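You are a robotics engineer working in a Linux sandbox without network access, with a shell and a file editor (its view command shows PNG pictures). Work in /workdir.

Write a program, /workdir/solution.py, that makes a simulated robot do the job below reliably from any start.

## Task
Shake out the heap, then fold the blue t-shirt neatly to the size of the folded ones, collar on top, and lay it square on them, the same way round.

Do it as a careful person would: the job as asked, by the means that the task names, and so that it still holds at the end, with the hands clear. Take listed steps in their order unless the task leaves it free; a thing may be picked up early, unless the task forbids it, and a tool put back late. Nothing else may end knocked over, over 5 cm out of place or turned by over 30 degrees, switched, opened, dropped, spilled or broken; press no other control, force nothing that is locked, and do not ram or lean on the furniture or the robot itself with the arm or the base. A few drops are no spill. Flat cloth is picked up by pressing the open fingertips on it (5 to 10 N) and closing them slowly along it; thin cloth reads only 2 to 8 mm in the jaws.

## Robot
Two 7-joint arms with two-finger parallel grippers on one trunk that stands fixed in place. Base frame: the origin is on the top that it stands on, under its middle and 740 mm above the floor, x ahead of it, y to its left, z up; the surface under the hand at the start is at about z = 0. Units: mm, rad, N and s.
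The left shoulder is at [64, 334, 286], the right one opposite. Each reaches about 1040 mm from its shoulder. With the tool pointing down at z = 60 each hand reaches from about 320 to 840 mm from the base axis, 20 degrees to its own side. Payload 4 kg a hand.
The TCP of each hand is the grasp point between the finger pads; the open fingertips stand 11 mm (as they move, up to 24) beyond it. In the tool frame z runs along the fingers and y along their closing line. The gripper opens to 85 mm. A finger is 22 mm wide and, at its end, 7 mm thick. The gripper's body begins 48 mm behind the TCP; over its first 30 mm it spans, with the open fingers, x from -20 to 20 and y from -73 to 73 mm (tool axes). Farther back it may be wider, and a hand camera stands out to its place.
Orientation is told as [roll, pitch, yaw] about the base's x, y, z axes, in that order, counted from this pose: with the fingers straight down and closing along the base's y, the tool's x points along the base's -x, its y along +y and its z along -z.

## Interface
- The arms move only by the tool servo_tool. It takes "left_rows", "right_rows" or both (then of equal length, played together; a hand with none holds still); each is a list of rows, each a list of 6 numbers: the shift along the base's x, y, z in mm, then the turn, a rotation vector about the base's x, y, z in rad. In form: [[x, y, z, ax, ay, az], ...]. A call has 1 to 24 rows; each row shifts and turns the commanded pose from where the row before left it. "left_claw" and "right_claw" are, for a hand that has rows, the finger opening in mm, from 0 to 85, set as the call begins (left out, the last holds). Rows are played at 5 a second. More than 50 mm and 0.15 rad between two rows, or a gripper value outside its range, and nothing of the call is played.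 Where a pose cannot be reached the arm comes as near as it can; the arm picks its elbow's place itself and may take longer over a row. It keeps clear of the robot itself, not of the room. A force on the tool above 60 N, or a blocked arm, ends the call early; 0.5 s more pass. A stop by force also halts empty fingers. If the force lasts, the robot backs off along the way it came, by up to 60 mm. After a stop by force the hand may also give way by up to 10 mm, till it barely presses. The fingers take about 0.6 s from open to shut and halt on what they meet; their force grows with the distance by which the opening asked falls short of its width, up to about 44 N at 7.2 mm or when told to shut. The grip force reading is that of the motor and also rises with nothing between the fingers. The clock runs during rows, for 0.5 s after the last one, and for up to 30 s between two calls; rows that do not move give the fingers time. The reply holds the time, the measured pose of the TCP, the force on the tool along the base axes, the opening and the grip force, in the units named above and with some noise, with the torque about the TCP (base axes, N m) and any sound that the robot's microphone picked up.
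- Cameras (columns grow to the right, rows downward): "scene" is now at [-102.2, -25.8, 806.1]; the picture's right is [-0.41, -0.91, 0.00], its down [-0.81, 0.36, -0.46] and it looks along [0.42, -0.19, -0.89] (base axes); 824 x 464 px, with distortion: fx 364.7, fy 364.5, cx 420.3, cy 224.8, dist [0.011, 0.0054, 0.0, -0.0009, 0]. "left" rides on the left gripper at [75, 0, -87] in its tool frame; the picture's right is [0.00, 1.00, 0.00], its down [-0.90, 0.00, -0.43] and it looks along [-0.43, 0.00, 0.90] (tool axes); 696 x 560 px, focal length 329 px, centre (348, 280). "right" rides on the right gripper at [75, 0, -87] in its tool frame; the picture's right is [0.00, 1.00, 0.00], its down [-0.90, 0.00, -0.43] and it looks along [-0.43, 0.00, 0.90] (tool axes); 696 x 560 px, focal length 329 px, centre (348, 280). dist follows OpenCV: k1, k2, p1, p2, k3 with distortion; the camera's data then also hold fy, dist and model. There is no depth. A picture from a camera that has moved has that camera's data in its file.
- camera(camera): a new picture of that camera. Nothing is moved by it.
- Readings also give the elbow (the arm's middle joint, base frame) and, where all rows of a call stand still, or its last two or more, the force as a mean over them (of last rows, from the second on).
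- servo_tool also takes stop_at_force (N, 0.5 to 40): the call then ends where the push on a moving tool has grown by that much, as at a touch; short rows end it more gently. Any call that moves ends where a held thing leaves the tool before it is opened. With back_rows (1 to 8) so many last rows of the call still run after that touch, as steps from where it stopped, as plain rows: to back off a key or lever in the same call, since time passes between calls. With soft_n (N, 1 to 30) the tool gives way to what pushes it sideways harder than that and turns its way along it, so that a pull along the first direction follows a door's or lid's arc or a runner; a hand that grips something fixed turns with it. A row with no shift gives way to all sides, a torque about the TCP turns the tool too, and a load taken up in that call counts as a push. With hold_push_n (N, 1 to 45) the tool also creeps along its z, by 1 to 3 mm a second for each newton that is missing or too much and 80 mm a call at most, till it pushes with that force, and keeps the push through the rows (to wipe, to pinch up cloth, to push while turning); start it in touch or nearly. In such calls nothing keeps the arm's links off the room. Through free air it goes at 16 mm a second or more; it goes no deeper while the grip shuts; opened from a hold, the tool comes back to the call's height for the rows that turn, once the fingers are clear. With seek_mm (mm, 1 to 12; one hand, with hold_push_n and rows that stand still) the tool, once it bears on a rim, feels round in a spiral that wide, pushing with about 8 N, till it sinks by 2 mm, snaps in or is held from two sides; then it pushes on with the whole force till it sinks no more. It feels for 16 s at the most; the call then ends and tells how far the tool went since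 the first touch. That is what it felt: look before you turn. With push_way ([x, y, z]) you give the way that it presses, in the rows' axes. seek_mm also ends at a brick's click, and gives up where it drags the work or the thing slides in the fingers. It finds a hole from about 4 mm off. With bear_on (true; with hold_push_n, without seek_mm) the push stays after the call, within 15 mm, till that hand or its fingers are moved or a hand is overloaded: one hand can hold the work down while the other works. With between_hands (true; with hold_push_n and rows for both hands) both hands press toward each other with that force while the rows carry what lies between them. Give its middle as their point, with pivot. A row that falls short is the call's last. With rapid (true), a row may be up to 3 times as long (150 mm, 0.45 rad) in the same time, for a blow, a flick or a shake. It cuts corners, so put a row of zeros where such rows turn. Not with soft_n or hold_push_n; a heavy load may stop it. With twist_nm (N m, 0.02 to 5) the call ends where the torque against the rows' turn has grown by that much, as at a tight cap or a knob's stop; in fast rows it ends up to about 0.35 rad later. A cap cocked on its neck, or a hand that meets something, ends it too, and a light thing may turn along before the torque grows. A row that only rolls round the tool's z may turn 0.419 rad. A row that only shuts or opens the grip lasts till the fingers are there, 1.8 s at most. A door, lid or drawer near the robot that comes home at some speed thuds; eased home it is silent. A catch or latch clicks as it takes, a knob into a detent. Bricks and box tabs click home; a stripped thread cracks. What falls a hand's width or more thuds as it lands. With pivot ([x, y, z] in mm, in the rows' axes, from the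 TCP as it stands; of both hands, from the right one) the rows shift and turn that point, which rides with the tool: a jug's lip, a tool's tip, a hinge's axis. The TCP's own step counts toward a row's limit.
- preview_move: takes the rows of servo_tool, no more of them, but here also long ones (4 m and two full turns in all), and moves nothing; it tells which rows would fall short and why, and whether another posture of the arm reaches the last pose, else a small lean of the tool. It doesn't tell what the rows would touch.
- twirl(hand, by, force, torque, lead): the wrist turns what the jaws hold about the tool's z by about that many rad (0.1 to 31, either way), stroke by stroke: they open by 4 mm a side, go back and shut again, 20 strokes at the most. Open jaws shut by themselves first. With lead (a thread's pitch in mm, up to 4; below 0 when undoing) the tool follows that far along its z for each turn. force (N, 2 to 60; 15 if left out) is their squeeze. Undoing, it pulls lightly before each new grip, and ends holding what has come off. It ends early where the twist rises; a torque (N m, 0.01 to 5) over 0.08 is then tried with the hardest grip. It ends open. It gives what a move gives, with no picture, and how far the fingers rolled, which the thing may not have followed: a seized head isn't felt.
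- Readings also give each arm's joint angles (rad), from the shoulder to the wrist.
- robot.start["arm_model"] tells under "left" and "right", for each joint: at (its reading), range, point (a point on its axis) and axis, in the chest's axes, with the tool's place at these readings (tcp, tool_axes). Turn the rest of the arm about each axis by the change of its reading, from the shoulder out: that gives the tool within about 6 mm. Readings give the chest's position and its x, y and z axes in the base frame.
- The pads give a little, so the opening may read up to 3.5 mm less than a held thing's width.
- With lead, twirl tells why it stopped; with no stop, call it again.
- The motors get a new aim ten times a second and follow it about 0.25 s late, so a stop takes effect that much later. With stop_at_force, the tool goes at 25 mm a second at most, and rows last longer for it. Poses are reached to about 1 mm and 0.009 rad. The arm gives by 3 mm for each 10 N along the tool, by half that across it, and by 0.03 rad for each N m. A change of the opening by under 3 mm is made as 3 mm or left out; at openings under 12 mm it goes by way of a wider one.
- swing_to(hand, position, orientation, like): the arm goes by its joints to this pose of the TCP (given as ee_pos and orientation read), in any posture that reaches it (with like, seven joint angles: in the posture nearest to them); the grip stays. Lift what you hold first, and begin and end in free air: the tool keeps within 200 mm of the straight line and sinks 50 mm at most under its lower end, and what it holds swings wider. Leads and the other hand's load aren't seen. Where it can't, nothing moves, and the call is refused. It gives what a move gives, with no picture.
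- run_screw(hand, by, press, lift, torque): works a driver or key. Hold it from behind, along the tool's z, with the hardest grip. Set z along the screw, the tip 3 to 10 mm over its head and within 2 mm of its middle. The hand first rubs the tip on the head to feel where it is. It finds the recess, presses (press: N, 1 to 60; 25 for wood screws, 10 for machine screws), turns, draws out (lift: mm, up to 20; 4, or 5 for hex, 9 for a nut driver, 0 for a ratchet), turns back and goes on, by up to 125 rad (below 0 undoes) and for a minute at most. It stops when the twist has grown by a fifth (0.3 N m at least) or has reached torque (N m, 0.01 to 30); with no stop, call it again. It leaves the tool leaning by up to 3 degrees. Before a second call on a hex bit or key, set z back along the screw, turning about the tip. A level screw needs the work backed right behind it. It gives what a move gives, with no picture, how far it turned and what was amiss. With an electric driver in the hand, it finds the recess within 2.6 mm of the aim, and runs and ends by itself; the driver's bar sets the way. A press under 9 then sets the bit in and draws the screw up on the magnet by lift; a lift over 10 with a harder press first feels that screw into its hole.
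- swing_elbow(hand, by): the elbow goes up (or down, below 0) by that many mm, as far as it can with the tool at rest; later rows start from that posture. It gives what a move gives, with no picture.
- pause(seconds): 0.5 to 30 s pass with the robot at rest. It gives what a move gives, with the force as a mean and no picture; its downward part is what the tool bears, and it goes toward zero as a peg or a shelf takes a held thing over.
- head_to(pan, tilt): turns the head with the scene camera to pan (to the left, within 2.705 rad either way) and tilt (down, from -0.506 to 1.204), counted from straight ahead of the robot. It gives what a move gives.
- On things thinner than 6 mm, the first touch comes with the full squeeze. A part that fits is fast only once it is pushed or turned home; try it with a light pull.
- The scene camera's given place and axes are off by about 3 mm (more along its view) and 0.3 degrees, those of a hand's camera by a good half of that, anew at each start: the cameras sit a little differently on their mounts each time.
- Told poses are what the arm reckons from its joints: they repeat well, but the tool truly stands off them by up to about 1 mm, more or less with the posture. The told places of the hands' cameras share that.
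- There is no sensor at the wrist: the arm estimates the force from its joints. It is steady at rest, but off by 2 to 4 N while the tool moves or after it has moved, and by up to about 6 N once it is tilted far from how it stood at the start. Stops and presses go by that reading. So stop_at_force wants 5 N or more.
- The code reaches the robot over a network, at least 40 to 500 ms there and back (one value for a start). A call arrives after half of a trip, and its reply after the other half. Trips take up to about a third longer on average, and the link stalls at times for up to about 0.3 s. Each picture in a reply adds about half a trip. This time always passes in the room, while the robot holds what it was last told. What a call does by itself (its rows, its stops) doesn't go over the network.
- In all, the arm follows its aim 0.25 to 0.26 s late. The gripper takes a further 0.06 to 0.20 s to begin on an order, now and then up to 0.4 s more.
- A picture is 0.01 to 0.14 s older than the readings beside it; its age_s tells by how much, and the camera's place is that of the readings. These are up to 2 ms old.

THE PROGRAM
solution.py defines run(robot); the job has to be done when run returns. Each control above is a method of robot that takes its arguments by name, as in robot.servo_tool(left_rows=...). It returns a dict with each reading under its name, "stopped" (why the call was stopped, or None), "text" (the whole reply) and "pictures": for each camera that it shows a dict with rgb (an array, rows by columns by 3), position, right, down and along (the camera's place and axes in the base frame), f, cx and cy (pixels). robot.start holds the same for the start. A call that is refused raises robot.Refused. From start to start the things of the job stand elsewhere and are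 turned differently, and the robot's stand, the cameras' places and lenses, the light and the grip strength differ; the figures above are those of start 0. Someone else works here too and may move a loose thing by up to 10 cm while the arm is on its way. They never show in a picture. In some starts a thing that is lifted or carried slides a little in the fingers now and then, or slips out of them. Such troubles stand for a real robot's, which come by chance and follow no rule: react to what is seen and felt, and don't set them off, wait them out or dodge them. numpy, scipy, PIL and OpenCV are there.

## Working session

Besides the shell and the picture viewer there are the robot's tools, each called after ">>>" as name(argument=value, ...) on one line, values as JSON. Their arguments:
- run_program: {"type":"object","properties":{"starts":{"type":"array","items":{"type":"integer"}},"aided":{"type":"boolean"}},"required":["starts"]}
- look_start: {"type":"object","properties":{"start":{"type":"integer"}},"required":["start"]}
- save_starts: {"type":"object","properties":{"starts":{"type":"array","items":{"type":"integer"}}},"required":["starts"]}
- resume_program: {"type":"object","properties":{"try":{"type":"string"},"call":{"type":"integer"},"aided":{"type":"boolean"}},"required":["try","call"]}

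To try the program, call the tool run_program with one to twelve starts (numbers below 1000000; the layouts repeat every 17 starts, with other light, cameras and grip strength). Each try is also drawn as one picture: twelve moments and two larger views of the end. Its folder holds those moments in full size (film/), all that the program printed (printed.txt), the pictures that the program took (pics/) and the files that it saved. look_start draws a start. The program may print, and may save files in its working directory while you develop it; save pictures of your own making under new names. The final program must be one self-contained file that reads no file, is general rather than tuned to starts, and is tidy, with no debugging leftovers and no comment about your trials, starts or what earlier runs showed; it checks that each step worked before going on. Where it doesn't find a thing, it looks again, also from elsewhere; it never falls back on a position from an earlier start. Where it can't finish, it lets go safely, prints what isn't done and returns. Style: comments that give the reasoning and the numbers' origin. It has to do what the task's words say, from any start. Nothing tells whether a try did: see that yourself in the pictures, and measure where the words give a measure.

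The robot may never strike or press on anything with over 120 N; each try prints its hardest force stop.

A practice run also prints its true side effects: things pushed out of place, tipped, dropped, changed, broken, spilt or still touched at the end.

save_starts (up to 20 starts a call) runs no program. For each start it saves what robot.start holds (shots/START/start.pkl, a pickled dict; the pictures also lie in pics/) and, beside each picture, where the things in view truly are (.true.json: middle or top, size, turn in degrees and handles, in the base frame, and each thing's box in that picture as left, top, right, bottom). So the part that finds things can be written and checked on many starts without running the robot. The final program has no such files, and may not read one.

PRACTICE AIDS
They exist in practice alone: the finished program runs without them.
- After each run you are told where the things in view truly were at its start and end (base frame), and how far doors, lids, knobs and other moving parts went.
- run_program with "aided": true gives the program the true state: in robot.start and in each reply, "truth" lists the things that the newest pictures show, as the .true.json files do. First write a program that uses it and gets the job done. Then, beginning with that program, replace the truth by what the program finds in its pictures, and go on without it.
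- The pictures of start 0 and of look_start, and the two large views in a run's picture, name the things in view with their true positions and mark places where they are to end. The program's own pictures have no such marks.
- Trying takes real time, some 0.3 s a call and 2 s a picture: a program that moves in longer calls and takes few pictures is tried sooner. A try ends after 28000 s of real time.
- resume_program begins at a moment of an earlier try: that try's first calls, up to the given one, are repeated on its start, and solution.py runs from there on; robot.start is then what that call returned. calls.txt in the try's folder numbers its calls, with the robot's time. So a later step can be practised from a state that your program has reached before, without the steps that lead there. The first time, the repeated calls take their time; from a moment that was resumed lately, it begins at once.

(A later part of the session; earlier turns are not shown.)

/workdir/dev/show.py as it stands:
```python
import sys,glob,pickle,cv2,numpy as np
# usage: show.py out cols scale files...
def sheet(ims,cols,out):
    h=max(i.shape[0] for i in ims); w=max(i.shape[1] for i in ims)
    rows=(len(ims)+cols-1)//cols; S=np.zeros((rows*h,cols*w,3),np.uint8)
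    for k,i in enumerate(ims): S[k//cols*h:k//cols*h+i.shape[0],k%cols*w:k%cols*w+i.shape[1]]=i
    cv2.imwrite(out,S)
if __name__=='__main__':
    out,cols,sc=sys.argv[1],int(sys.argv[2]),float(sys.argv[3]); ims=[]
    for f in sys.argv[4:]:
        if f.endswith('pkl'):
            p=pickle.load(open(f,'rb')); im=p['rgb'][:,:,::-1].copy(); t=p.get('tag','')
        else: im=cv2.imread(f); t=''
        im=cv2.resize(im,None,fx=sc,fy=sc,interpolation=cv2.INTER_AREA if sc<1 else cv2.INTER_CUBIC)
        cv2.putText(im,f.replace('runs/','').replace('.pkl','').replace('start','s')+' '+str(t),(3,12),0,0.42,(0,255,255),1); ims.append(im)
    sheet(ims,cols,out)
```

```bash
cd /workdir; cat src/b_shape.py
```

```text
# Half of the flat shirt's outline: across from the middle, and down from the collar's corners.
OUTLINE = np.array([[0, 15], [30, 12], [57, 0], [155, 49], [215, 88], [272, 134], [209, 225], [168, 205],
                    [163, 478], [0, 478]], float)
LENGTH = OUTLINE[-1, 1]
SLEEVE_GRIP = np.array([208.0, 98.0])
HOLD = 12.0


def box_of(mask):
    (x, y), (a, b), angle = cv2.minAreaRect(PLAN[mask].astype(np.float32))
    return np.array([x, y]), np.array([a, b]), np.radians(angle)


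def area(mask):
    return mask.sum() * CELL ** 2


def filled(mask):
    return area(mask) / box_of(mask)[1].prod()


def depth_in(mask):
    """Signed distance from the mask's edge in mm, above zero inside."""
    inside, outside = ndimage.distance_transform_edt(mask), ndimage.distance_transform_edt(~mask)
    return CELL * np.where(mask, inside - 0.5, 0.5 - outside)


def corner(mask, region, way, inset):
    """A point of the mask in the region, inset from its edge, as far as it gets in the direction way."""
    points = PLAN[(depth_in(mask) >= inset) & region]
    if not len(points):
        raise Trouble('no cloth where a corner should be')
    reach = points @ unit(way)
    return points[reach > reach.max() - 2].mean(0)


class Axes:
    """A shirt's own frame on the table: u across it, v from the collar to the hem."""

    def __init__(self, origin, angle):
        self.origin, self.angle = np.asarray(origin, float), angle
        self.u, self.v = heading(angle), heading(angle - np.pi / 2)

    def out(self, points):
        return self.origin + np.asarray(points, float) @ np.array([self.u, self.v])

    def into(self, points):
        return (np.asarray(points, float) - self.origin) @ np.array([self.u, self.v]).T


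def along_line(corners, step=6.0):
    parts = [np.linspace(a, b, max(2, int(np.linalg.norm(b - a) / step)), endpoint=False)
             for a, b in zip(corners[:-1], corners[1:])]
    return np.concatenate(parts)


SLEEVE_EDGE = along_line(np.concatenate([[[90, 16]], OUTLINE[3:6], [[235, 188]]]), 4.0)
COLLAR_EDGE = along_line(np.concatenate([[[-140, 42]], OUTLINE[2:0:-1] * [-1, 1], OUTLINE[:3], [[95, 19]]]))
NEAR_CORNER = OUTLINE[8] * [-1, 1]
NEAR_EDGE = along_line(np.array([[-167, 250], NEAR_CORNER, [60, LENGTH]]))


def fit_edge(mask, points, angles, anchor, region):
    """Lays points of the outline along the mask's edge. Gives their frame and how far each one misses it."""
    depth = depth_in(mask)
    inner = points + 12 * (np.array([0, 150]) - points) / np.linalg.norm([0, 150] - points, axis=1, keepdims=True)
    places = PLAN[::2, ::2][((np.abs(depth) < 5) & region)[::2, ::2]]
    if not len(places):
        raise Trouble('the shirt has no edge where it was laid')
    found = []
    for angle in np.radians(angles):
        turned = Axes([0, 0], angle)
        origins = places - turned.out(anchor)
        miss = np.minimum(np.abs(lookup(depth, origins[:, None] + turned.out(points), -99)), 15).mean(1)
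        miss += 15 * (lookup(depth, origins[:, None] + turned.out(inner), -99) < 0).mean(1)
        found.append((miss.min(), *origins[miss.argmin()], 100 * angle))
    rough = np.array(min(found)[1:])

    def placed(shift):
        return Axes((rough + shift)[:2], (rough + shift)[2] / 100)

    def misses(shift):
        return lookup(depth, placed(shift).out(points), -99)
    shift = optimize.least_squares(misses, np.ones(3), loss='cauchy', f_scale=3, diff_step=0.1).x
    return placed(shift), misses(shift)


def free_sleeve(shirt):
    """The sleeve that hangs nearest to the robot: how well it fits, its side of u and the shirt's frame."""
    fits = []
    for side in (1, -1):
        axes, misses = fit_edge(shirt, SLEEVE_EDGE * [side, 1], 90 + side * np.arange(15, 72, 4),
                                OUTLINE[5] * [side, 1], X < X[shirt].min() + 50)
        fits.append((np.minimum(np.abs(misses), 15).mean(), side, axes))
    return min(fits)




def table_corner(top):
    """Where the table's far edge (x) meets its right one (y)."""
    far, right = np.where(top, X, -1e3).max(0), np.where(top, Y, 1e3).min(1)
    rough = np.percentile(far[top.any(0)], 70), np.percentile(right[top.any(1)], 30)
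    return np.array([np.median(far[np.abs(Y[0] - rough[1] - 115) < 85]),
                     np.median(right[np.abs(X[:, 0] - rough[0] + 90) < 60])])


def profile(mask, axes):
    """A folded shirt's two ends along v, and its two sides along u in rows 20 mm apart."""
    u, v = axes.into(PLAN[mask]).T
    rows = np.arange(v.min() + 30, v.max() - 12, 20)
    if len(rows) < 6:
        raise Trouble('the folded shirt is not seen whole')
    sides = np.array([(row.min(), row.max()) for row in (u[np.abs(v - k) < 3] for k in rows)])
    print('outline v', v.min().round(), v.max().round(), '\n   near', sides[:, 0].round(), '\n   far ', sides[:, 1].round())  # dbg
    return (v.min(), v.max()), rows, sides


def centred(mask, axes):
    """The frame on a folded shirt's middle line, from the collar on; its length and its widths."""
    (start, end), rows, sides = profile(mask, axes)
    slope, offset = np.polyfit(rows[1:], sides[1:].mean(1), 1)
    return Axes(axes.out([offset + slope * start, start]), axes.angle + np.arctan(slope)), end - start, np.ptp(sides, axis=1)


def end_corners(mask, axes, inset):
    """Spots (u, v) in the two corners at the end that lies away from the collar."""
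    u, v = axes.into(PLAN[mask]).T
    band = u[np.abs(v - v.max() + 45) < 8]
    spots = {}
    for hand, across in (('left', band.min() + inset), ('right', band.max() - inset)):
        edge = min(v[np.abs(u - across - k) < 3].max() for k in (-10, 10))
        spots[hand] = np.array([across, edge - HOLD])
    print('corners', spots)  # dbg
    return spots
```

```bash
cd /workdir; cat src/c_job.py
```

```text
AT_TABLE = (-0.2, 1.05)
AT_HANGING = (-0.15, 0.7)
PARK = {'left': np.array([470.0, 330.0, 330.0]), 'right': np.array([470.0, -480.0, 330.0])}
TAPER = {'left': 6, 'right': 28}
SHIFT = {'left': -18, 'right': -3}
PATIENCE = 430  # dbg


class Job:
    def __init__(self, robot):
        self.robot = robot
        self.arms = Arms(robot)
        self.eyes = Eyes(robot)

    # Looking

    def park(self, hands=HANDS):
        for hand in hands:
            self.arms.swing(hand, PARK[hand], inward(hand, 20))

    def look_down(self, spot):
        turn = inward('left', 10)
        self.arms.go('left', at(spot, 440) - turn @ HAND_CAMERA, turn)
        return self.eyes.look('left')

    def survey(self):
        eyes = self.eyes
        self.park()
        view = eyes.scene(*AT_TABLE)
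        eyes.calibrate('scene', view, (X > 50) & (X < 480) & (Y > -350))
        top = view.table_top()
        for hand in HANDS:
            near = eyes.look(hand)
            eyes.calibrate(hand, near, opened(top, 8))
        rough, fine = table_corner(top), table_corner(near.table_top())
        eyes.shift['scene'] = fine - rough if np.abs(fine - rough).max() < 20 else np.zeros(2)
        view.origin += at(eyes.shift['scene'], 0)
        self.far, self.right = rough + eyes.shift['scene']
        things = blobs(self.cloth_plan(view, 4), 2500)
        if len(things) < 2:
            raise Trouble('the heap and the pile are not both seen')
        self.pile = max(things[:2], key=filled)
        print('table', self.far, self.right, eyes.shift, 'fill', [(round(filled(t), 2), *box_of(t)[:2]) for t in things])  # dbg
        self.measure_pile()

    def measure_pile(self):
        middle, near = box_of(self.pile)[0], grown(self.pile, 30)
        views = [self.look_down(middle + [ahead, 0]) for ahead in (90, -10)]
        inner = PLAN[depth_in(self.pile) > 35]

        def likeness(z):
            return np.corrcoef([v.sample(v.hue[..., 1], np.c_[inner, np.full(len(inner), z)], 0) for v in views])[0, 1]
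        self.height = max(np.arange(10.0, 120), key=likeness)
        top = largest(self.cloth_plan(views[1], self.height - 4) & near, 'the pile')
        middle, sizes, angle = box_of(top)
        printed = (views[1].plan(views[1].printed(), self.height) > 0.5) & top
        if area(printed) < 1500:
            raise Trouble('the print on the pile is not seen')
        k = max(range(4), key=lambda k: (PLAN[printed].mean(0) - middle) @ heading(angle + k * np.pi / 2))
        self.length, self.width = sizes[k % 2] + 8, sizes[1 - k % 2] + 4
        down = heading(angle + k * np.pi / 2)
        self.goal = Axes(middle - down * self.length / 2, np.radians(bearing(down) + 90))
        self.print_at = self.goal.into(PLAN[printed].mean(0))
        print('pile', middle, bearing(down), self.width, self.length, self.height, likeness(self.height), self.print_at, area(printed))  # dbg

    def cloth_plan(self, view, z):
        blue = opened(view.plan(view.blue, z, -1) > 0, 2)
        return ndimage.binary_fill_holes(closed(blue, 2)) & (Y > self.right - 80) & (X < self.far + 180)

    def shirt_plan(self, view, z):
        return largest(opened(self.cloth_plan(view, z) & ~grown(self.pile, 8), 3), 'the shirt')

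    def look_at_table(self, z=4.0):
        """The scene camera's view and the shirt in it. Follows the pile if someone has moved it."""
        view = self.eyes.scene(*AT_TABLE)
        middle, sizes, _ = box_of(self.pile)
        for thing in blobs(self.cloth_plan(view, 4), 8000):
            place, size, _ = box_of(thing)
            if 15 < np.linalg.norm(place - middle) < 130 and np.abs(np.sort(size) - np.sort(sizes)).max() < 15 and filled(thing) > 0.8:
                self.pile = thing
                print('pile moved', place)  # dbg
        return view, self.shirt_plan(view, z)

    # Shaking out

    def pick_up(self):
        """Takes the shirt where it lies thickest and says with which hand."""
        arms = self.arms
        try:
            shirt = self.look_at_table(30)[1] & ~grown(self.pile, 35) & (X < self.far - 20) & (Y > self.right + 20)
        except Trouble:
            shirt = np.zeros_like(self.pile)
        depth = depth_in(shirt)
        on_table = shirt.any() and depth.max() > 12
        spot = PLAN[blobs(depth > 0.8 * depth.max(), 1)[0]].mean(0) if on_table else box_of(self.pile)[0]
        floor = 0 if on_table else self.height + 10
        hand = 'right' if spot[1] < 0 else 'left'
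        turn = arms.reachable(hand, at(spot, floor + 15), inward(hand, 0, 20) @ LEANS)
        arms.go(hand, at(spot, 250) + [120, 0, 0], turn, claw=50)
        for z in (60, 35, 12) if on_table and area(shirt) < 80000 else ():
            arms.go(hand, at(spot, z), turn, claw=50)
            if arms.close(hand):
                break
            arms.open([hand], 50)
        else:
            arms.pinch({hand: (spot, -90 * SIDE[hand])}, spot + [20, 0], stack=floor)
        arms.go(hand, at(spot, floor + 250) + [60, 0, 0])
        return hand

    def hang_pose(self, hand, ahead=0.45):
        return np.array([min(400.0, self.far - 120), -40.0, 855.0]), frame([ahead, -0.87 * SIDE[hand], -0.2], UP)

    def hang_from(self, holder):
        arms, free = self.arms, OTHER[holder]
        if free in arms.holding:
            arms.open([free], 85)
            place, turn = arms.pose(free)
            arms.go(free, place - 70 * turn[:, 2])
        top, turn = self.hang_pose(holder)
        waiting = at(top, 420) + [100, SIDE[free] * 290, 0], frame([0.2, -SIDE[free], 0], UP)
        arms.move({holder: [(top, turn)], free: [waiting]})

    def lowest_tip(self, views, top):
        points = np.moveaxis(np.mgrid[-170:171:4, -170:171:4, -620:-150:3], 0, -1).reshape(-1, 3) + top
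        for view, cloth, margin in views:
            points = points[view.off(cloth, points) < margin]
        if len(points) < 50:
            raise Trouble('the hanging shirt is not seen')
        low = np.sort(points[:, 2])[5]
        lowest = points[points[:, 2] <= low + 3.5]
        seed = lowest[np.argmin(np.linalg.norm(lowest - lowest.mean(0), axis=1))]
        tip = points[(points[:, 2] < low + 10) & (np.linalg.norm(points[:, :2] - seed[:2], axis=1) < 35)]
        print('tip', tip.mean(0).round(), low, 'spread', np.ptp(tip, axis=0), len(tip))  # dbg
        return at(tip.mean(0), low + 2)

    def take_lowest(self, holder, depth):
        arms, eyes, free = self.arms, self.eyes, OTHER[holder]
        top, turn = arms.place(holder), frame([-0.3, -SIDE[free], 0.05], UP)
        way, views = turn[:, 2], []

        def look_from(place):
            arms.go(free, place - 62 * UP, turn, claw=85)
            view = eyes.look(free)
            views.insert(0, (view, view.hanging(), 1.5))
        view = eyes.scene(*AT_HANGING)
        sheet = np.moveaxis(np.mgrid[0:1, -100:101:5, -620:-150:4], 0, -1).reshape(-1, 3) + top
        seen = sheet[view.off(view.hanging(), sheet) < 1]
        if len(seen) < 20:
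            raise Trouble('the hanging shirt is not seen')
        for ahead in (135, -5):
            look_from(at(top, np.sort(seen[:, 2])[3] + 20) + [ahead, 190 * SIDE[free], 0])
        view = eyes.scene(*AT_HANGING)
        views.append((view, view.cloth(), 8))
        look_from(self.lowest_tip(views, top) - 105 * at(way, 0))
        grasp = self.lowest_tip(views, top) + depth * UP + (TIP + 3) * way
        arms.move({free: [(grasp - 90 * way, turn), (grasp, turn)]}, step=30)
        if not arms.close(free):
            arms.open([free], 85)
            arms.go(free, grasp - 150 * way)
            return None
        return top[2] - grasp[2]

    def hand_over(self, old, length):
        new = OTHER[old]
        span = max(0.7 * length, 200) - 40
        level = at(self.hang_pose(new)[0], 620) + [0, SIDE[new] * 0.3 * span, 0]
        aside = level + [0, SIDE[old] * span, -40]
        self.arms.move({new: [(level, frame([0.2, -SIDE[new], -0.2], UP))],
                        old: [(aside, frame([0.4, -SIDE[old], -0.5], UP))]})
        self.hang_from(new)

    def shake_out(self, holder):
        """Hand over hand to the lowest tip, until two opposite tips are held. Gives their distance."""
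        self.hang_from(holder)
        grips = misses = 0
        while misses < 4:
            self.arms.shake(90)
            length = self.take_lowest(holder, 10 + 6 * min(misses, 2))
            print('length', length)  # dbg
            if length is None:
                misses += 1
                self.arms.go(holder, *self.hang_pose(holder, (0.45, 1.4, 0.0)[misses % 3]))
            elif length > 440 or (grips >= 2 and length > 400) or grips >= 4:
                return length
            else:
                self.hand_over(holder, length)
                holder, grips, misses = OTHER[holder], grips + 1, 0
        raise Trouble('the hanging shirt could not be gripped')

    def lay_diagonal(self, span):
        arms = self.arms
        middle = np.clip(Y[self.pile].min() - 275, self.right + 195, self.right + 265)

        def both(x, z, tilt, ahead=0):
            return {h: [([x, middle + SIDE[h] * span / 2, max(z, 60 * SIDE[h])], inward(h, tilt, ahead))] for h in HANDS}
        arms.move(both(420, 485, 55))
        arms.shake(70)
        end = self.far - 85
        start = max(end - 330, 200)
        legs = both(start, 365, 45, 15), both(start + 50, 250, 40), both(end, 20, 35)
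        arms.move({h: sum((leg[h] for leg in legs), []) for h in HANDS})
        arms.let_go(['left'], 50)
        self.park(['left'])

    def take_sleeve(self):
        """The left hand pinches the laid shirt's free sleeve. Says whether the right one holds the hem."""
        arms, shirt = self.arms, self.look_at_table()[1]
        miss, side, axes = free_sleeve(shirt)
        found = miss < 2.6 and 25 < side * (np.degrees(axes.angle) - 90) < 70
        print('diagonal', miss, side, axes.origin, np.degrees(axes.angle), area(shirt))  # dbg
        if found:
            spot = axes.out(SLEEVE_GRIP * [side, 1])
            azimuth = min(70, bearing(axes.out(OUTLINE[4] * [side, 1]) - axes.out(OUTLINE[3] * [side, 1])))
        else:
            spot, azimuth = corner(shirt, (Y > self.right + 100) & (X > 135), [-1, 0], HOLD), -90
        if azimuth > 0:
            arms.go('left', at(spot, 250) + [150, 100, 0], downward(10))
        arms.pinch({'left': (spot, azimuth)}, PLAN[shirt].mean(0), lean=9 if azimuth < 0 else -9)
        arms.go('left', at(spot, 130))
        if azimuth > 0:
            arms.go('left', at(spot, 300) + [150, 0, 0], downward(0))
        return found and side < 0 and area(shirt) > 75000

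    # Laying flat

    def hold_side(self, grips):
        """Holds the shirt up by sleeve and hem, and shakes it."""
        rise, span = (grips['left'] - grips['right']) * [1, -1]
        self.arms.move({h: [([400, self.arms.place(h)[1], 330 + (h == 'left') * rise], inward(h, 30)),
                            ([400, -335 + (h == 'left') * span, 500 + (h == 'left') * rise], inward(h, 40))] for h in HANDS})
        self.arms.shake(60)
        self.eyes.scene(*AT_HANGING)  # dbg

    def lay_side(self, grips, brush=0):
        collar = min(Y[self.pile].min() - 15, self.right + LENGTH + 35)
        nearest, ahead = {'left': 90, 'right': 195}, {'left': 0.04, 'right': 0.075}
        paths, foot = {}, np.clip(self.far - 435, 90, 125)
        for h, (u, v) in grips.items():
            drop = u + OUTLINE[:, 0].max()
            stations = [(90, drop + 28), (105, drop - 10), (foot + 75 + brush, drop - 40),
                        (foot + 200 + brush / 2, drop - 188), (foot + drop - 4, 16)]
            paths[h] = [([max(x, nearest[h]), collar - v, z], inward(h, 15 + z / 20, ahead[h] * z - 10)) for x, z in stations]
        self.arms.move(paths)
        return self.laid(Axes([foot + 280, collar - 15], 0))

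    def laid(self, guess):
        """Finds the laid shirt's frame, how far its edges are off a flat shirt's, and whether the print shows."""
        view, shirt = self.look_at_table()
        depth, hem = depth_in(shirt), guess.out(NEAR_CORNER)
        near = np.linalg.norm(PLAN - hem, axis=2) < 110 + max(0, -lookup(depth, [hem])[0])
        axes, _ = fit_edge(shirt, np.r_[COLLAR_EDGE, NEAR_EDGE], np.arange(-16, 17, 4), NEAR_CORNER, near)
        misses = [np.percentile(np.abs(lookup(depth, axes.out(edge), -99)), 85) for edge in (NEAR_EDGE, COLLAR_EDGE)]
        misses.append(max(0, axes.into(PLAN[shirt])[:, 0].min() + 250))
        printed = area((view.plan(view.printed()) > 0.5) & shirt)
        print('laid', axes.origin, round(np.degrees(axes.angle), 1), 'print', printed, 'near/collar/sleeve', np.round(misses), 'grips', [axes.into(self.arms.place(h)[:2]) for h in HANDS])  # dbg
        return axes, misses, printed > 1500

    def pull_straight(self, axes):
        """Drags the laid shirt out as far as the table allows, and square to it."""
        arms = self.arms
        ends = axes.out([[0, 0], [0, LENGTH]])[:, 0]
        goal = Axes([max(self.far - 20 - self.width / 2, ends.max() + 5), axes.origin[1]], 0)
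        arms.move({h: [(at(goal.out(axes.into(arms.place(h)[:2])), 16), None)] for h in HANDS})
        return self.laid(goal)

    def take_near_side(self, axes, at_tip):
        """Pinches the near sleeve, at its tip or on its top edge, and the near hem corner."""
        shirt = self.look_at_table()[1] & (Y > self.right + 2)
        v = axes.into(PLAN)[..., 1]
        sleeve = (v < 230) if at_tip else (np.abs(v - SLEEVE_GRIP[1]) < 3)
        spots = {'left': corner(shirt, sleeve & (X > 135), -axes.u - 0.3 * axes.v, 14 if at_tip else 11),
                 'right': corner(shirt, v > 300, -axes.u + axes.v, HOLD)}
        self.arms.pinch({h: (spots[h], bearing(SIDE[h] * axes.v)) for h in HANDS}, axes.out([0, 300]), 9 if at_tip else 21)
        print('near', {h: axes.into(self.arms.place(h)[:2]) for h in HANDS})  # dbg

    def turn_over(self, axes):
        arms = self.arms
        arms.move({h: [(at(arms.place(h), 60), None), ([self.far - 45, arms.place(h)[1], 50], None)] for h in HANDS})
        arms.let_go(HANDS, 50)
        self.take_near_side(axes, False)
        return {h: np.array([-axes.into(arms.place(h)[:2])[0], v]) for h, v in zip(HANDS, (SLEEVE_GRIP[1], LENGTH - 14))}

    def lay_flat(self):
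        """Lays the shirt and turns it over until it lies flat on its front. Gives its frame, or None."""
        grips = {'left': SLEEVE_GRIP, 'right': np.array([155.0, 453.0])}
        for turns in range(5):
            for brush in (0, 50, 100):
                self.hold_side(grips)
                axes, (side, collar, sleeve), front = self.lay_side(grips, brush)
                usable = turns and not front and max(side, collar) < 20
                if not usable or sleeve < 45:
                    break
            if side > 45:
                break
            if usable:
                axes, (side, collar, _), _ = self.pull_straight(axes)
                if max(side, collar) < 12 + turns:
                    return axes
            if self.arms.last['time_s'] > PATIENCE: break  # dbg
            grips = self.turn_over(axes)
        self.hold_side(grips)
        return None

    def open_out(self):
        holder = self.pick_up()
        for _ in range(5):
            self.lay_diagonal(max(self.shake_out(holder) - 22, 220))
            axes = self.lay_flat() if self.take_sleeve() else None
            if axes:
                return axes
            holder = 'left'
            if self.arms.last['time_s'] > PATIENCE - 100: break  # dbg
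        raise Trouble('the shirt would not lie flat')

    # Folding

    def fold_side(self, axes, side):
        """Carries the held sleeve and hem corner over the crease on that side of u."""
        arms, paths = self.arms, {}
        for h in HANDS:
            start, v = axes.into(arms.place(h)[:2])
            flap = side * (start - SHIFT[h]) - (self.width / 2 - TAPER[h])
            land = start - side * (2 * flap - 10)
            lean = -np.degrees(np.arcsin(arms.pose(h)[1][1, 2])) * SIDE[h]
            paths[h] = [(at(axes.out([start + k * (land - start), v]), 14 + lift * flap),
                         inward(h, lean, (0 if side > 0 else 28) * k))
                        for k, lift in ((0.2, 0.45), (0.5, 0.7), (0.8, 0.45), (1.0, 0.0))]
        arms.move(paths, step=30)
        arms.let_go(HANDS)

    def fold_half(self, axes):
        arms = self.arms
        self.park()
        self.look_down(axes.out([0, 200])); self.park(['left'])  # dbg
        shirt = self.look_at_table(10)[1]
        axes, length, widths = centred(shirt, axes)
        if abs(length - LENGTH) > 30 or abs(widths.max() - self.width) > 30 or widths.min() < 0.6 * self.width:
            raise Trouble(f'the sides did not fold straight ({length:.0f} by {widths.min():.0f} to {widths.max():.0f} mm)')
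        spots = end_corners(shirt & (Y > self.right + 2), axes, 20)
        arms.pinch({h: (axes.out(spots[h]), bearing(SIDE[h] * axes.v)) for h in HANDS}, axes.out([0, LENGTH / 2]), 15, 3)
        fold = self.length + 9
        arc = [(0.08, 0.25), (0.25, 0.6), (0.5, 0.85), (0.8, 0.5), (1.0, 0.0)]
        arms.move({h: [(at(axes.out([u, v + k * (2 * (fold - v) + 25)]), 22 + lift * (v - fold)), arms.pose(h)[1]) for k, lift in arc]
                   for h, (u, v) in spots.items()})
        arms.let_go(HANDS)
        return axes

    # Stacking

    def take_folded(self, axes):
        self.park()
        self.look_at_table()
        shirt = self.shirt_plan(self.look_down(axes.out([0, self.length / 2])), 12)
        _, length, widths = centred(shirt, axes)
        if not -35 < length - self.length < 20 or abs(widths.max() - self.width) > 30:
            raise Trouble(f'the folded shirt is not the size of the others ({length:.0f} by {widths.max():.0f} mm)')
        self.measure_pile()
        self.look_down(axes.out([0, self.length / 2]))
        spots = end_corners(shirt, axes, 28)
        self.arms.pinch({h: (axes.out(spots[h]), bearing(SIDE[h] * axes.u)) for h in HANDS}, axes.out([0, self.length / 2]), 27, 5)

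    def stack(self, axes):
        arms, goal = self.arms, self.goal
        across = (arms.place('right') - arms.place('left')) * [0.5, 0.5, 0]
        turns = {h: arms.pose(h)[1] for h in HANDS}
        hang = self.height + self.length - 15
        first, last = max(-18, (175 - goal.origin[0]) / goal.v[0]), self.length - HOLD - 2
        turned = np.radians(bearing(-goal.u) - bearing(across))
        lifted = (arms.place('left') + across)[:2] - 60 * axes.v
        stations = [(lifted, 110, 0, 0), (lifted, hang + 30, 0, 0)]
        stations += [(lifted + k * (goal.out([0, 370 - goal.origin[0]]) - lifted), hang + 40, k, 15 * k) for k in (0.25, 0.5, 0.75, 1)]
        stations += [(goal.out([0, first]), hang + 15, 1, 30), (goal.out([0, last]), self.height + 15, 1, 30)]
        paths = {h: [] for h in HANDS}
        for middle, z, k, lean in stations:
            spin = Rotation.from_rotvec(at(goal.u, 0) * np.radians(lean)) * Rotation.from_rotvec(UP * k * turned)
            for h in HANDS:
                paths[h].append((at(middle, z) - SIDE[h] * spin.apply(across) * [1, 1, 0], spin.as_matrix() @ turns[h]))
        arms.move({h: path[:-1] for h, path in paths.items()})
        arms.move({h: path[-1:] for h, path in paths.items()}, step=25)
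        arms.let_go(HANDS)
        self.park()

    def check_stack(self):
        goal = self.goal
        view = self.look_down(goal.out([0, self.length / 2]))
        top = largest(self.cloth_plan(view, self.height + 12) & grown(self.pile, 120), 'the pile')
        u, v = goal.into(PLAN[top]).T
        over = np.array([-u.min() - self.width / 2, u.max() - self.width / 2, -v.min(), v.max() - self.length])
        printed = (view.plan(view.printed(), self.height + 32) > 0.5) & top
        off = goal.into(PLAN[printed].mean(0)) - self.print_at if area(printed) > 1500 else np.full(2, np.inf)
        print('check over', over, 'print off', off, area(printed))  # dbg
        self.park(['left'])
        if over.max() > 22 or np.abs(off).max() > 40:
            raise Trouble('the shirt does not lie square on the pile')

    def fold_and_stack(self):
        axes = self.open_out()
        self.fold_side(axes, 1)
        self.take_near_side(axes, True)
        self.fold_side(axes, -1)
        axes = self.fold_half(axes)
        self.take_folded(axes)
        self.stack(axes)
        self.check_stack()

    def put_down(self):
        """Lowers whatever is held onto the clear middle of the table, lets go and parks."""
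        arms = self.arms
        try:
            if arms.holding:
                arms.move({h: [(at(arms.place(h), max(arms.place(h)[2], 280)), None)] for h in HANDS}, slack=80)
                apart = {h: 90 if len(arms.holding) == 2 else 0 if h in arms.holding else 330 for h in HANDS}
                arms.move({h: [([self.far - 200, -150 + SIDE[h] * apart[h], z if h in arms.holding else 330], inward(h, 30))
                               for z in (max(arms.place(h)[2], 330), 140)] for h in HANDS}, slack=80)
        except (Trouble, self.robot.Refused) as trouble:
            print(f'While putting the shirt down: {trouble}.')
        arms.open(HANDS, 50)
        for hand in HANDS:
            try:
                arms.go(hand, arms.place(hand) + max(0, 250 - arms.place(hand)[2]) * UP, slack=80)
            except (Trouble, self.robot.Refused) as trouble:
                print(f'While lifting the {hand} hand: {trouble}.')
        self.park()


def run(robot):
    job = Job(robot)
    job.survey()
    for _ in range(5):
        try:
            job.fold_and_stack()
            print('The shirt lies folded on the pile.')
            return
        except (Trouble, robot.Refused) as trouble:
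            print(f'Starting again: {trouble}.')
            job.put_down()
        if job.arms.last['time_s'] > 200: break  # dbg
    print('Not done: the shirt is not folded on the pile.')
```

```bash
cd /workdir; cat dev/sum.sh; cat dev/res.sh; cat dev/tail.py; cat dev/stages.txt; cat dev/pick.py; cat dev/top.py; ls runs | tail -20; dev/sum.sh 027 | head -300
```

```text
#!/bin/bash
for d in $(ls -d runs/$1* | sort -t t -k3 -n); do echo "--- $d"; awk '/^#[0-9]+ [a-z_]+ t [0-9]/{t=$4} /^(length|diagonal|laid|check|Starting|While|Not done|The shirt|pile moved|Traceback|[A-Za-z]*Error)/{ if ($1=="length") printf "L%d ",$2; else print "[" t "] " $0}' $d/log.txt | sed 's/array//g; s/np.float[0-9]*//g; s/near\/collar\/sleeve//; s/\.[0-9]\{3,\}//g; s/  */ /g' | cut -c1-170; done
#!/bin/bash
# res.sh run : strip, package and result of a run
d=$(ls -d runs/$1*); 
grep -A2 '^outline' $d/log.txt | grep -v '^--'; grep -E '^(corners|laid|near|check)' $d/log.txt
python3 - $d <<'P'
import sys,glob,pickle
f=sorted(glob.glob(sys.argv[1]+'/p*_left.pkl'))[-1]; p=pickle.load(open(f,'rb'))
for t in p['alltruth'][:2]: print(t)
P
BOX=240,620,-300,200 Z=12 GAIN=1.5 python3 dev/top.py /tmp/r1.png 3 0.9 $(python3 dev/pick.py $1 fold_half,transfer left | head -2)
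BOX=180,560,100,480 Z=60 GAIN=1.5 python3 dev/top.py /tmp/r2.png 1 0.9 $(ls $d/p*_left.pkl | tail -1)
python3 - <<'P'
import cv2,numpy as np
a,b=cv2.imread('/tmp/r1.png'),cv2.imread('/tmp/r2.png'); cv2.imwrite('/tmp/a.png',np.hstack([a[:,:a.shape[1]*2//3],b]))
P

# ---------------- development wrapper ----------------
import time as _time, pickle as _pickle, base64 as _b64, traceback as _tb, zlib as _zlib
_LOG=open('log.txt','w',buffering=1); _print=print; _T0=_time.time()
np.set_printoptions(precision=1,suppress=True,linewidth=200)
def print(*a): _print(*a,file=_LOG)
class Proxy:
    def __init__(s,r,n0): s._r=r; s.start=r.start; s.Refused=r.Refused; s.n=n0; s.truth=None; s.last=r.start; s.stage=''
    def __getattr__(s,name):
        f=getattr(s._r,name)
        def call(**kw):
            s.n+=1
            try: rep=f(**kw)
            except s.Refused as e:
                print('#%d'%s.n,name,'REFUSED',e); raise
            if 'left_ee_pos' in rep: s.last=rep
            nrows=max([len(v) for k,v in kw.items() if k.endswith('_rows')]+[0])
            print('#%d'%s.n,name,'t',rep.get('time_s'),'real %.0f'%(_time.time()-_T0),{k:(v if not isinstance(v,list) else np.round(v,2).tolist()) for k,v in kw.items() if not k.endswith('_rows')},nrows,'STOP %s'%rep['stopped'] if rep.get('stopped') else '')
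            for h in('left','right'):
                if h+'_ee_pos' in rep and (h+'_rows' in kw or kw.get('hand')==h): print('     ',h[0],rep[h+'_ee_pos'],'F',rep.get(h+'_mean force') or rep[h+'_ft_force'],'op',rep[h+'_opening'],rep[h+'_grip_force'],np.round(rep[h+'_joint angles'],1).tolist())
            for l in rep['text'].split('\n'):
                if not l.startswith(('left_','right_','chest','head','time_s','truth','taken','left joints','right joints')) and l.strip(): print('      >>',l[:260])
            for t in rep.get('truth') or []:
                if t['name']=='blue t-shirt':
                    s.truth=t
                    if name=='camera': print('      truth',t['own_corners'],t['neck'],t['lies_open'],t['top_z'])
            for c,p in (rep.get('pictures') or {}).items():
                _pickle.dump(dict(p,truth=s.truth,alltruth=rep.get('truth'),tag=s.stage,hands={h:(s.last[h+'_ee_pos'],s.last[h+'_orientation']) for h in('left','right')}),open('p%03d_%s.pkl'%(s.n,c),'wb'))
            return rep
        return call
def _pack(x): return ('AXES',x.origin,x.angle) if isinstance(x,Axes) else x
def _unpack(x): return Axes(*x[1:]) if isinstance(x,tuple) and isinstance(x[0],str) and x[0]=='AXES' else x
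def _state(job):
    return dict(job={k:_pack(v) for k,v in job.__dict__.items() if k not in('robot','arms','eyes')},hue=job.eyes.table_hue,shift=job.eyes.shift,head=job.eyes.head,holding=job.arms.holding,aim=job.arms.aim)
def _wrap(name):
    f=getattr(Job,name)
    def g(self,*a,**k):
        r=self.robot; print('== %s @%d'%(name,r.n),[x for x in a if isinstance(x,(str,float,int))]); old=r.stage; r.stage=name
        try: open('s%03d_%s.st'%(r.n,name),'wb').write(_zlib.compress(_pickle.dumps(dict(_state(self),args=[('AXES',x.origin,x.angle) if isinstance(x,Axes) else x for x in a],kw=k))))
        except Exception as e: print('no state',e)
        try: return f(self,*a,**k)
        finally: r.stage=old
    setattr(Job,name,g)
for _n in STAGES:
    if hasattr(Job,_n): _wrap(_n)
_run=run
def run(robot):
    global START
    r=Proxy(robot,0); job=None
    try:
        if not STATES and 'experiment' not in globals(): _run(r)
        else:
            st={}
            if STATES:
                first=robot.start
                if 'left_ee_pos' not in first: first=r.pause(seconds=0.5)
                r.start=r.last=dict(first,**MODEL)
                def miss(s):
                    aim=_pickle.loads(_zlib.decompress(_b64.b64decode(s[3])))['aim']
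                    return abs(s[0]-first['time_s'])+sum(np.abs(aim[h][0]-first[h+'_ee_pos']).sum() for h in HANDS)/10
                t,n,START,blob=min(STATES,key=miss); r.n+=n; print('resumed',t,n,START,first['time_s'])
                st=_pickle.loads(_zlib.decompress(_b64.b64decode(blob)))
            job=Job(r)
            if st: job.__dict__.update({k:_unpack(v) for k,v in st['job'].items()}); job.eyes.table_hue=st['hue']; job.eyes.shift=st.get('shift',{}); job.eyes.head=st['head']; job.arms.holding=st['holding']; job.arms.aim=st['aim']
            experiment(job,*[Axes(*x[1:]) if isinstance(x,tuple) and x[0]=='AXES' else x for x in st.get('args',())])
    except Exception:
        print(_tb.format_exc()); _print(_tb.format_exc()[-300:])
    if job is not None: open('s%03d_end.st'%r.n,'wb').write(_zlib.compress(_pickle.dumps(dict(_state(job),args=(),kw={}))))
    _print('calls',r.n,'t',r.last.get('time_s'),'real %.0f'%(_time.time()-_T0))
survey measure_pile pick_up take_lowest hand_over lay_diagonal take_sleeve hold_side lay_side pull_straight turn_over take_near_side fold_side fold_half take_folded stack check_stack put_down
import sys,glob,pickle
# pick.py run tag [camera] -> files
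run,tags=sys.argv[1],sys.argv[2].split(','); cam=sys.argv[3] if len(sys.argv)>3 else 'scene'
for d in sorted(glob.glob(f'/workdir/runs/{run}*'),key=lambda d:int(d.split('start')[1])):
    for f in sorted(glob.glob(d+f'/p*_{cam}.pkl')):
        if pickle.load(open(f,'rb'))['tag'] in tags: print(f.replace('/workdir/',''))
import sys,pickle,cv2,numpy as np
sys.path.insert(0,'/workdir/dev')
from geo import *
from show import sheet
# top.py out cols scale files  (ortho views of the work area); env BOX
import os
x0,x1,y0,y1=map(float,os.environ.get('BOX','50,620,-480,200').split(','))
z=float(os.environ.get('Z',2))
out,cols,s=sys.argv[1],int(sys.argv[2]),float(sys.argv[3]); ims=[]
for f in sys.argv[4:]:
    p=pickle.load(open(f,'rb')); im=ortho(p,x0,x1,y0,y1,s,z)
    im=np.clip(im.astype(float)*float(os.environ.get('GAIN',1.4)),0,255).astype(np.uint8)
    im=grid(im,int(x0),int(x1),int(y0),int(y1),s)[:,:,::-1].copy()
    t=p.get('truth')
    if t:
        for k,c in enumerate(t['own_corners']+[t['neck']]):
            q=(int((y1-c[1])/s),int((x1-c[0])/s)); cv2.circle(im,q,2,(255,0,255),-1); cv2.putText(im,'0123N'[k],(q[0]+3,q[1]),0,0.4,(255,0,255),1)
    for a in p.get('alltruth') or []:
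        if a['name'].startswith('folded') and a['centre'][2]>20:
            an=np.radians(a['yaw']); e1=np.array([np.cos(an),np.sin(an)])*a['size'][0]/2; e2=np.array([-np.sin(an),np.cos(an)])*a['size'][1]/2
            q=np.array([np.array(a['centre'][:2])+i*e1+j*e2 for i,j in((1,1),(1,-1),(-1,-1),(-1,1))])
            cv2.polylines(im,[np.c_[(y1-q[:,1])/s,(x1-q[:,0])/s].astype(np.int32)],True,(0,0,255),1)
    cv2.putText(im,f.replace('runs/','').replace('.pkl','').replace('start','s')+' '+str(t['lies_open'] if t else ''),(3,im.shape[0]-5),0,0.42,(0,255,255),1); ims.append(im)
sheet(ims,cols,out)
023_start5
023_start9
024_start0
024_start13
024_start3
024_start5
025_start13
026_start13
027_start34
027_start35
027_start36
027_start37
027_start38
027_start39
027_start40
027_start41
027_start42
027_start43
027_start44
027_start45
--- runs/027_start34
L270 L468 [91.8] diagonal 0 -1 [269.7 -19.9] 47 105104.0
[121.9] laid [418.5 76.3] 0.8 print 9784.0 [3. 9. 5.] grips [([173.6, 91.3]), ([115.7, 445.5])]
[154.2] laid [373.1 82.8] 1.9 print 0.0 [ 5. 37. 18.] grips [([176.5, 101.7]), ([127.6, 465.6])]
[185.4] laid [426.1 68.3] -5.9 print 5928.0 [ 6. 49. 4.] grips [([148. , 66.8]), ([138.7, 433.7])]
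[214.3] laid [429.8 84.3] -5.8 print 0.0 [ 4. 34. 56.] grips [([109.6, 86.3]), ([144.1, 449.4])]
[245.8] laid [445.5 63.2] -8.9 print 5752.0 [ 7. 36. 58.] grips [([106.1, 60. ]), ([148.4, 422.7])]
L468 [305.0] diagonal 4 -1 [339.1 96.3] 52 75476.0
L441 [357.8] diagonal 2 -1 [317.2 57. ] 47 84964.0
[381.4] laid [313.7 241.4] 41.6 print 0.0 [ 35. 209. 31.] grips [([ 38.7, 377.6]), ([-233.6, 602.1])]
[386.2] Starting again: no cloth where a corner should be.
[394.7] Not done: the shirt is not folded on the pile.
--- runs/027_start35
L273 L498 [94.6] diagonal 0 -1 [257. -51.4] 44 114016.0
[122.7] laid [392.9 44.4] 5.3 print 0.0 [ 2. 12. 3.] grips [([189.4, 106.8]), ([103. , 454.1])]
[156.5] laid [384.5 34. ] -1.2 print 8760.0 [3. 6. 3.] grips [([189.6, 74.2]), ([143.5, 441. ])]
[191.1] laid [378.6 37.1] -0.9 print 0.0 [ 2. 6. 17.] grips [([188.8, 77.8]), ([153.3, 445.2])]
[192.8] laid [424.5 36.1] 0.2 print 0.0 [2. 5. 0.] grips [([186.7, 77.7]), ([150.3, 445.8])]
[309.0] check over [14.9 21.1 6.5 4.4] print off [-18.7 -22.9] 7680.0
[311.9] The shirt lies folded on the pile.
--- runs/027_start36
L270 L474 [92.8] diagonal 1 -1 [272.8 -8.6] 50 111520.0
[123.1] laid [413.6 78.8] 2.4 print 9128.0 [ 2. 11. 9.] grips [([178. , 100.6]), ([111. , 451.7])]
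[150.1] laid [437.9 73.7] -9.8 print 0.0 [ 5. 13. 0.] grips [([136.9, 65.3]), ([164.9, 429.5])]
[151.4] laid [435.5 86.4] 0.5 print 0.0 [ 4. 22. 0.] grips [([143.5, 79.1]), ([168.6, 442.8])]
[184.3] laid [445.9 62.9] -8.9 print 8312.0 [12. 23. 7.] grips [([142.1, 54.5]), ([147.5, 422.5])]
[214.0] laid [432.4 88.5] -8.7 print 0.0 [ 2. 15. 24.] grips [([146.5, 80.9]), ([161.6, 446.8])]
[216.0] laid [441.7 96.9] -1.2 print 0.0 [ 2. 18. 10.] grips [([143.9, 86.5]), ([166.8, 451.2])]
[247.8] laid [439.6 62.7] -5.9 print 7552.0 [12. 11. 0.] grips [([126.2, 63.5]), ([132. , 429.1])]
L510 [312.5] diagonal 2 -1 [319.3 44.3] 50 99420.0
[341.8] laid [429.8 79.5] -0.5 print 7016.0 [11. 24. 71.] grips [([166.4, 91.8]), ([116.9, 445. ])]
[373.1] laid [441.2 88.4] -8.8 print 0.0 [ 3. 20. 83.] grips [([105.1, 86.7]), ([138.3, 450.3])]
[389.2] laid [453.8 80.1] -9.8 print 0.0 [ 4. 17. 82.] grips [([93.2, 78.8]), ([131.5, 442.9])]
[404.6] laid [464.5 86.4] -6.8 print 0.0 [ 7. 26. 81.] grips [([80.3, 89.8]), ([ 98.3, 457. ])]
[436.9] laid [480.5 77.2] -12.0 print 4032.0 [ 4. 33. 54.] grips [([49.1, 81. ]), ([141.7, 436.1])]
[444.2] Starting again: the shirt would not lie flat.
[458.9] Not done: the shirt is not folded on the pile.
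--- runs/027_start37
L303 L498 [98.3] diagonal 1 -1 [320. 62.7] 44 71708.0
L495 [157.0] diagonal 4 -1 [333.7 78.9] 40 91196.0
L408 L486 [239.7] diagonal 1 1 [ 408.4 -376. ] 149 57396.0
L534 [308.1] diagonal 1 -1 [286.5 39.5] 45 92320.0
[334.9] laid [641.1 286.3] -16.3 print 0.0 [ 56. 247. 0.] grips [([ -0.3, 270.3]), ([ 47.2, 620.2])]
[343.1] Starting again: the shirt would not lie flat.
[360.3] Not done: the shirt is not folded on the pile.
--- runs/027_start38
L267 L486 [100.8] diagonal 1 -1 [276.4 -18.6] 46 114444.0
[130.1] laid [397.7 64. ] 3.4 print 10412.0 [11. 7. 0.] grips [([189.5, 90.7]), ([114.3, 442.2])]
[165.2] laid [424.4 80.6] -8.2 print 0.0 [ 8. 20. 7.] grips [([139.6, 76.3]), ([160.1, 443.3])]
[213.2] laid [404.7 56.3] -2.0 print 8092.0 [ 3. 10. 37.] grips [([162.5, 65.9]), ([129. , 433.4])]
[249.7] laid [393.2 85.4] -4.9 print 0.0 [ 2. 35. 52.] grips [([150.4, 87.4]), ([170.6, 453.3])]
[281.2] laid [385.9 74.1] -2.0 print 6896.0 [ 3. 50. 84.] grips [([129.1, 84.8]), ([153.5, 449.2])]
L489 [346.3] diagonal 2 1 [ 518. -375.7] 172 84880.0
[361.0] Starting again: the shirt would not lie flat.
[376.5] Not done: the shirt is not folded on the pile.
--- runs/027_start39
L234 L483 [89.6] diagonal 1 -1 [272.3 -19.4] 55 100244.0
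[115.2] laid [356.8 105.8] 19.7 print 9016.0 [ 3. 64. 29.] grips [([182.8, 194.4]), ([ 11.5, 508.3])]
[147.0] laid [350.6 68.7] 2.9 print 0.0 [ 7. 17. 25.] grips [([153. , 91.1]), ([138.3, 456.4])]
[148.4] laid [422.5 67.8] 0.5 print 0.0 [ 6. 17. 6.] grips [([155.6, 90.9]), ([136.5, 456.4])]
[181.5] laid [427.5 60.3] -5.2 print 8008.0 [ 7. 14. 0.] grips [([157.6, 62.8]), ([133.5, 431.5])]
[214.7] laid [436.8 80.3] -7.5 print 0.0 [ 5. 13. 24.] grips [([155. , 76.3]), ([151.8, 445.6])]
[216.2] laid [434.8 88.1] -0.3 print 0.0 [ 3. 13. 20.] grips [([163.2, 84.3]), ([161.4, 453.3])]
[319.5] check over [ 3. 15.6 -2. 11.6] print off [-17.4 -9.7] 7524.0
[322.0] The shirt lies folded on the pile.
--- runs/027_start40
L294 L492 [88.1] diagonal 1 -1 [273.3 -59.6] 43 102916.0
[114.6] laid [418.6 70.4] -0.2 print 0.0 [ 4. 5. 26.] grips [([177.1, 105.4]), ([125.3, 460. ])]
[142.7] laid [357.5 42.9] -0.5 print 7168.0 [ 5. 12. 34.] grips [([195.2, 76.4]), ([169.6, 442.9])]
[171.0] laid [396.6 53.9] -2.1 print 0.0 [ 3. 4. 18.] grips [([170.9, 83.2]), ([150.4, 450.4])]
[172.2] laid [430.1 52.6] -0.1 print 0.0 [2. 4. 0.] grips [([167.5, 81.6]), ([147.9, 448.9])]
[277.4] check over [ 2.4 13.7 -4.5 9.5] print off [-5.2 -3.9] 7372.0
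[280.2] The shirt lies folded on the pile.
--- runs/027_start41
L279 L474 [110.8] diagonal 1 -1 [332.9 19.7] 50 74780.0
L363 L420 L501 [235.2] diagonal 0 1 [ 273.8 -325. ] 140 106096.0
L498 [306.8] diagonal 0 -1 [299.9 -5.2] 41 109556.0
[339.4] laid [373.1 106.2] 12.4 print 9460.0 [32. 52. 15.] grips [([185.6, 162.2]), ([ 55.7, 499.9])]
[374.6] laid [349.4 94.7] 0.0 print 0.0 [ 6. 28. 23.] grips [([149.2, 107. ]), ([116.7, 473.7])]
[407.7] laid [374.7 68.5] -3.4 print 4696.0 [ 6. 6. 20.] grips [([185. , 70.6]), ([136.9, 440.6])]
[441.1] laid [433. 70.4] -9.0 print 0.0 [12. 19. 9.] grips [([133.6, 63.9]), ([152. , 430.8])]
[443.3] laid [406. 81.9] 5.0 print 0.0 [ 4. 21. 6.] grips [([157.8, 89.6]), ([144.5, 456.1])]
[453.4] Starting again: the shirt would not lie flat.
[472.3] Not done: the shirt is not folded on the pile.
--- runs/027_start42
L0 L300 L507 [111.3] diagonal 1 -1 [330.3 -14.5] 39 83076.0
[138.3] laid [388. 93.3] 10.7 print 0.0 [ 2. 34. 15.] grips [([181.5, 145.3]), ([ 62.8, 484.2])]
[169.6] laid [348.3 65.1] 4.4 print 8412.0 [ 2. 42. 38.] grips [([208.6, 96.5]), ([138.6, 458.7])]
[197.8] laid [425.9 84.6] -8.5 print 0.0 [ 4. 41. 39.] grips [([119.7, 82.8]), ([170.9, 444.8])]
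[227.6] laid [470.4 56.5] -14.6 print 6804.0 [10. 38. 66.] grips [([77.6, 54.3]), ([160.3, 410.6])]
[255.8] laid [445.2 67.3] -5.7 print 0.0 [ 4. 27. 82.] grips [([107.5, 71.4]), ([136.4, 436.1])]
L450 [318.4] diagonal 3 -1 [351.9 77.7] 52 60712.0
L438 L486 [391.3] diagonal 1 1 [ 477.1 -377.4] 178 83172.0
[405.0] Starting again: the shirt would not lie flat.
[420.9] Not done: the shirt is not folded on the pile.
--- runs/027_start43
L237 L486 [106.8] diagonal 0 -1 [265.5 8.6] 51 104036.0
[137.0] laid [434.6 87.9] 0.5 print 9400.0 [2. 9. 0.] grips [([157.1, 109.4]), ([101.2, 462.3])]
[173.8] laid [424.4 80.4] -7.2 print 0.0 [ 8. 19. 0.] grips [([164.4, 80.2]), ([156.7, 448.9])]
[176.0] laid [416.4 84.5] 0.2 print 0.0 [ 4. 15. 0.] grips [([176.9, 85.7]), ([168.3, 453.7])]
[209.2] laid [413.7 73.5] -3.9 print 7120.0 [ 3. 18. 27.] grips [([159.2, 81.6]), ([143.5, 449.2])]
[244.5] laid [415.8 57.1] -8.1 print 0.0 [13. 15. 31.] grips [([120.2, 59.5]), ([177.6, 420. ])]
[246.6] laid [425.7 62.4] -0.7 print 0.0 [16. 12. 22.] grips [([119.3, 63. ]), ([183.1, 422.1])]
[283.8] laid [409.4 63.5] -3.1 print 5232.0 [ 3. 19. 14.] grips [([155.1, 74.2]), ([136.1, 442.5])]
L498 [357.2] diagonal 2 -1 [335.7 63.4] 50 89352.0
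[371.4] Starting again: the shirt would not lie flat.
[388.3] Not done: the shirt is not folded on the pile.
--- runs/027_start44
L432 L486 [108.8] diagonal 3 1 [ 445.2 -368.8] 166 65364.0
L492 [165.1] diagonal 3 -1 [430.2 32.9] 26 65524.0
L519 [225.0] diagonal 3 1 [ 267.6 -328.1] 136 92212.0
L489 [282.7] diagonal 1 -1 [218.8 -19.5] 49 106848.0
[311.3] laid [367.1 90.8] 4.4 print 9668.0 [3. 4. 0.] grips [([192.2, 91.2]), ([112. , 442.9])]
[354.0] laid [410.9 94.5] -6.8 print 0.0 [ 7. 15. 0.] grips [([149.6, 62.2]), ([147.5, 432.9])]
[355.9] laid [417.1 99.6] -0.8 print 0.0 [ 4. 13. 0.] grips [([149.1, 65.8]), ([151.9, 437.4])]
[474.2] check over [28.7 -2.1 9.5 7.5] print off [-11.3 -14.9] 8300.0
[477.0] Starting again: the shirt does not lie square on the pile.
[482.7] Not done: the shirt is not folded on the pile.
--- runs/027_start45
L246 L489 [97.6] diagonal 1 -1 [295.9 -24.5] 44 103188.0
[124.3] laid [357.4 92.1] 19.7 print 9564.0 [ 4. 47. 36.] grips [([186.1, 178.9]), ([ 15.2, 496.2])]
[155.3] laid [329.2 72.6] 5.6 print 0.0 [ 6. 17. 47.] grips [([199.1, 107.5]), ([139.5, 469.2])]
[172.1] laid [358.6 65.5] 4.5 print 0.0 [ 6. 30. 18.] grips [([173.2, 94.9]), ([119.6, 457.3])]
[205.5] laid [450.9 74. ] -8.9 print 7540.0 [ 7. 15. 17.] grips [([133.5, 68.2]), ([145.6, 438.3])]
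[238.3] laid [435.9 71. ] -7.4 print 0.0 [ 5. 10. 9.] grips [([132.3, 69.5]), ([147.2, 436.8])]
[239.7] laid [425.4 81. ] 2.0 print 0.0 [ 2. 14. 6.] grips [([144.6, 83.8]), ([147.6, 452.2])]
[357.3] check over [15.7 27.9 1.4 2.7] print off [-11.8 -20.1] 7836.0
[360.1] Starting again: the shirt does not lie square on the pile.
[364.7] Not done: the shirt is not folded on the pile.
```

```bash
cd /workdir; BOX=50,620,-480,200 Z=2 GAIN=1.5 python3 dev/top.py /tmp/a.png 4 1.5 $(python3 dev/pick.py 027_start34 lay_side,take_near_side | head -8) $(python3 dev/pick.py 027_start36 lay_side,take_near_side | head -4)
```

```text
(no output)
```

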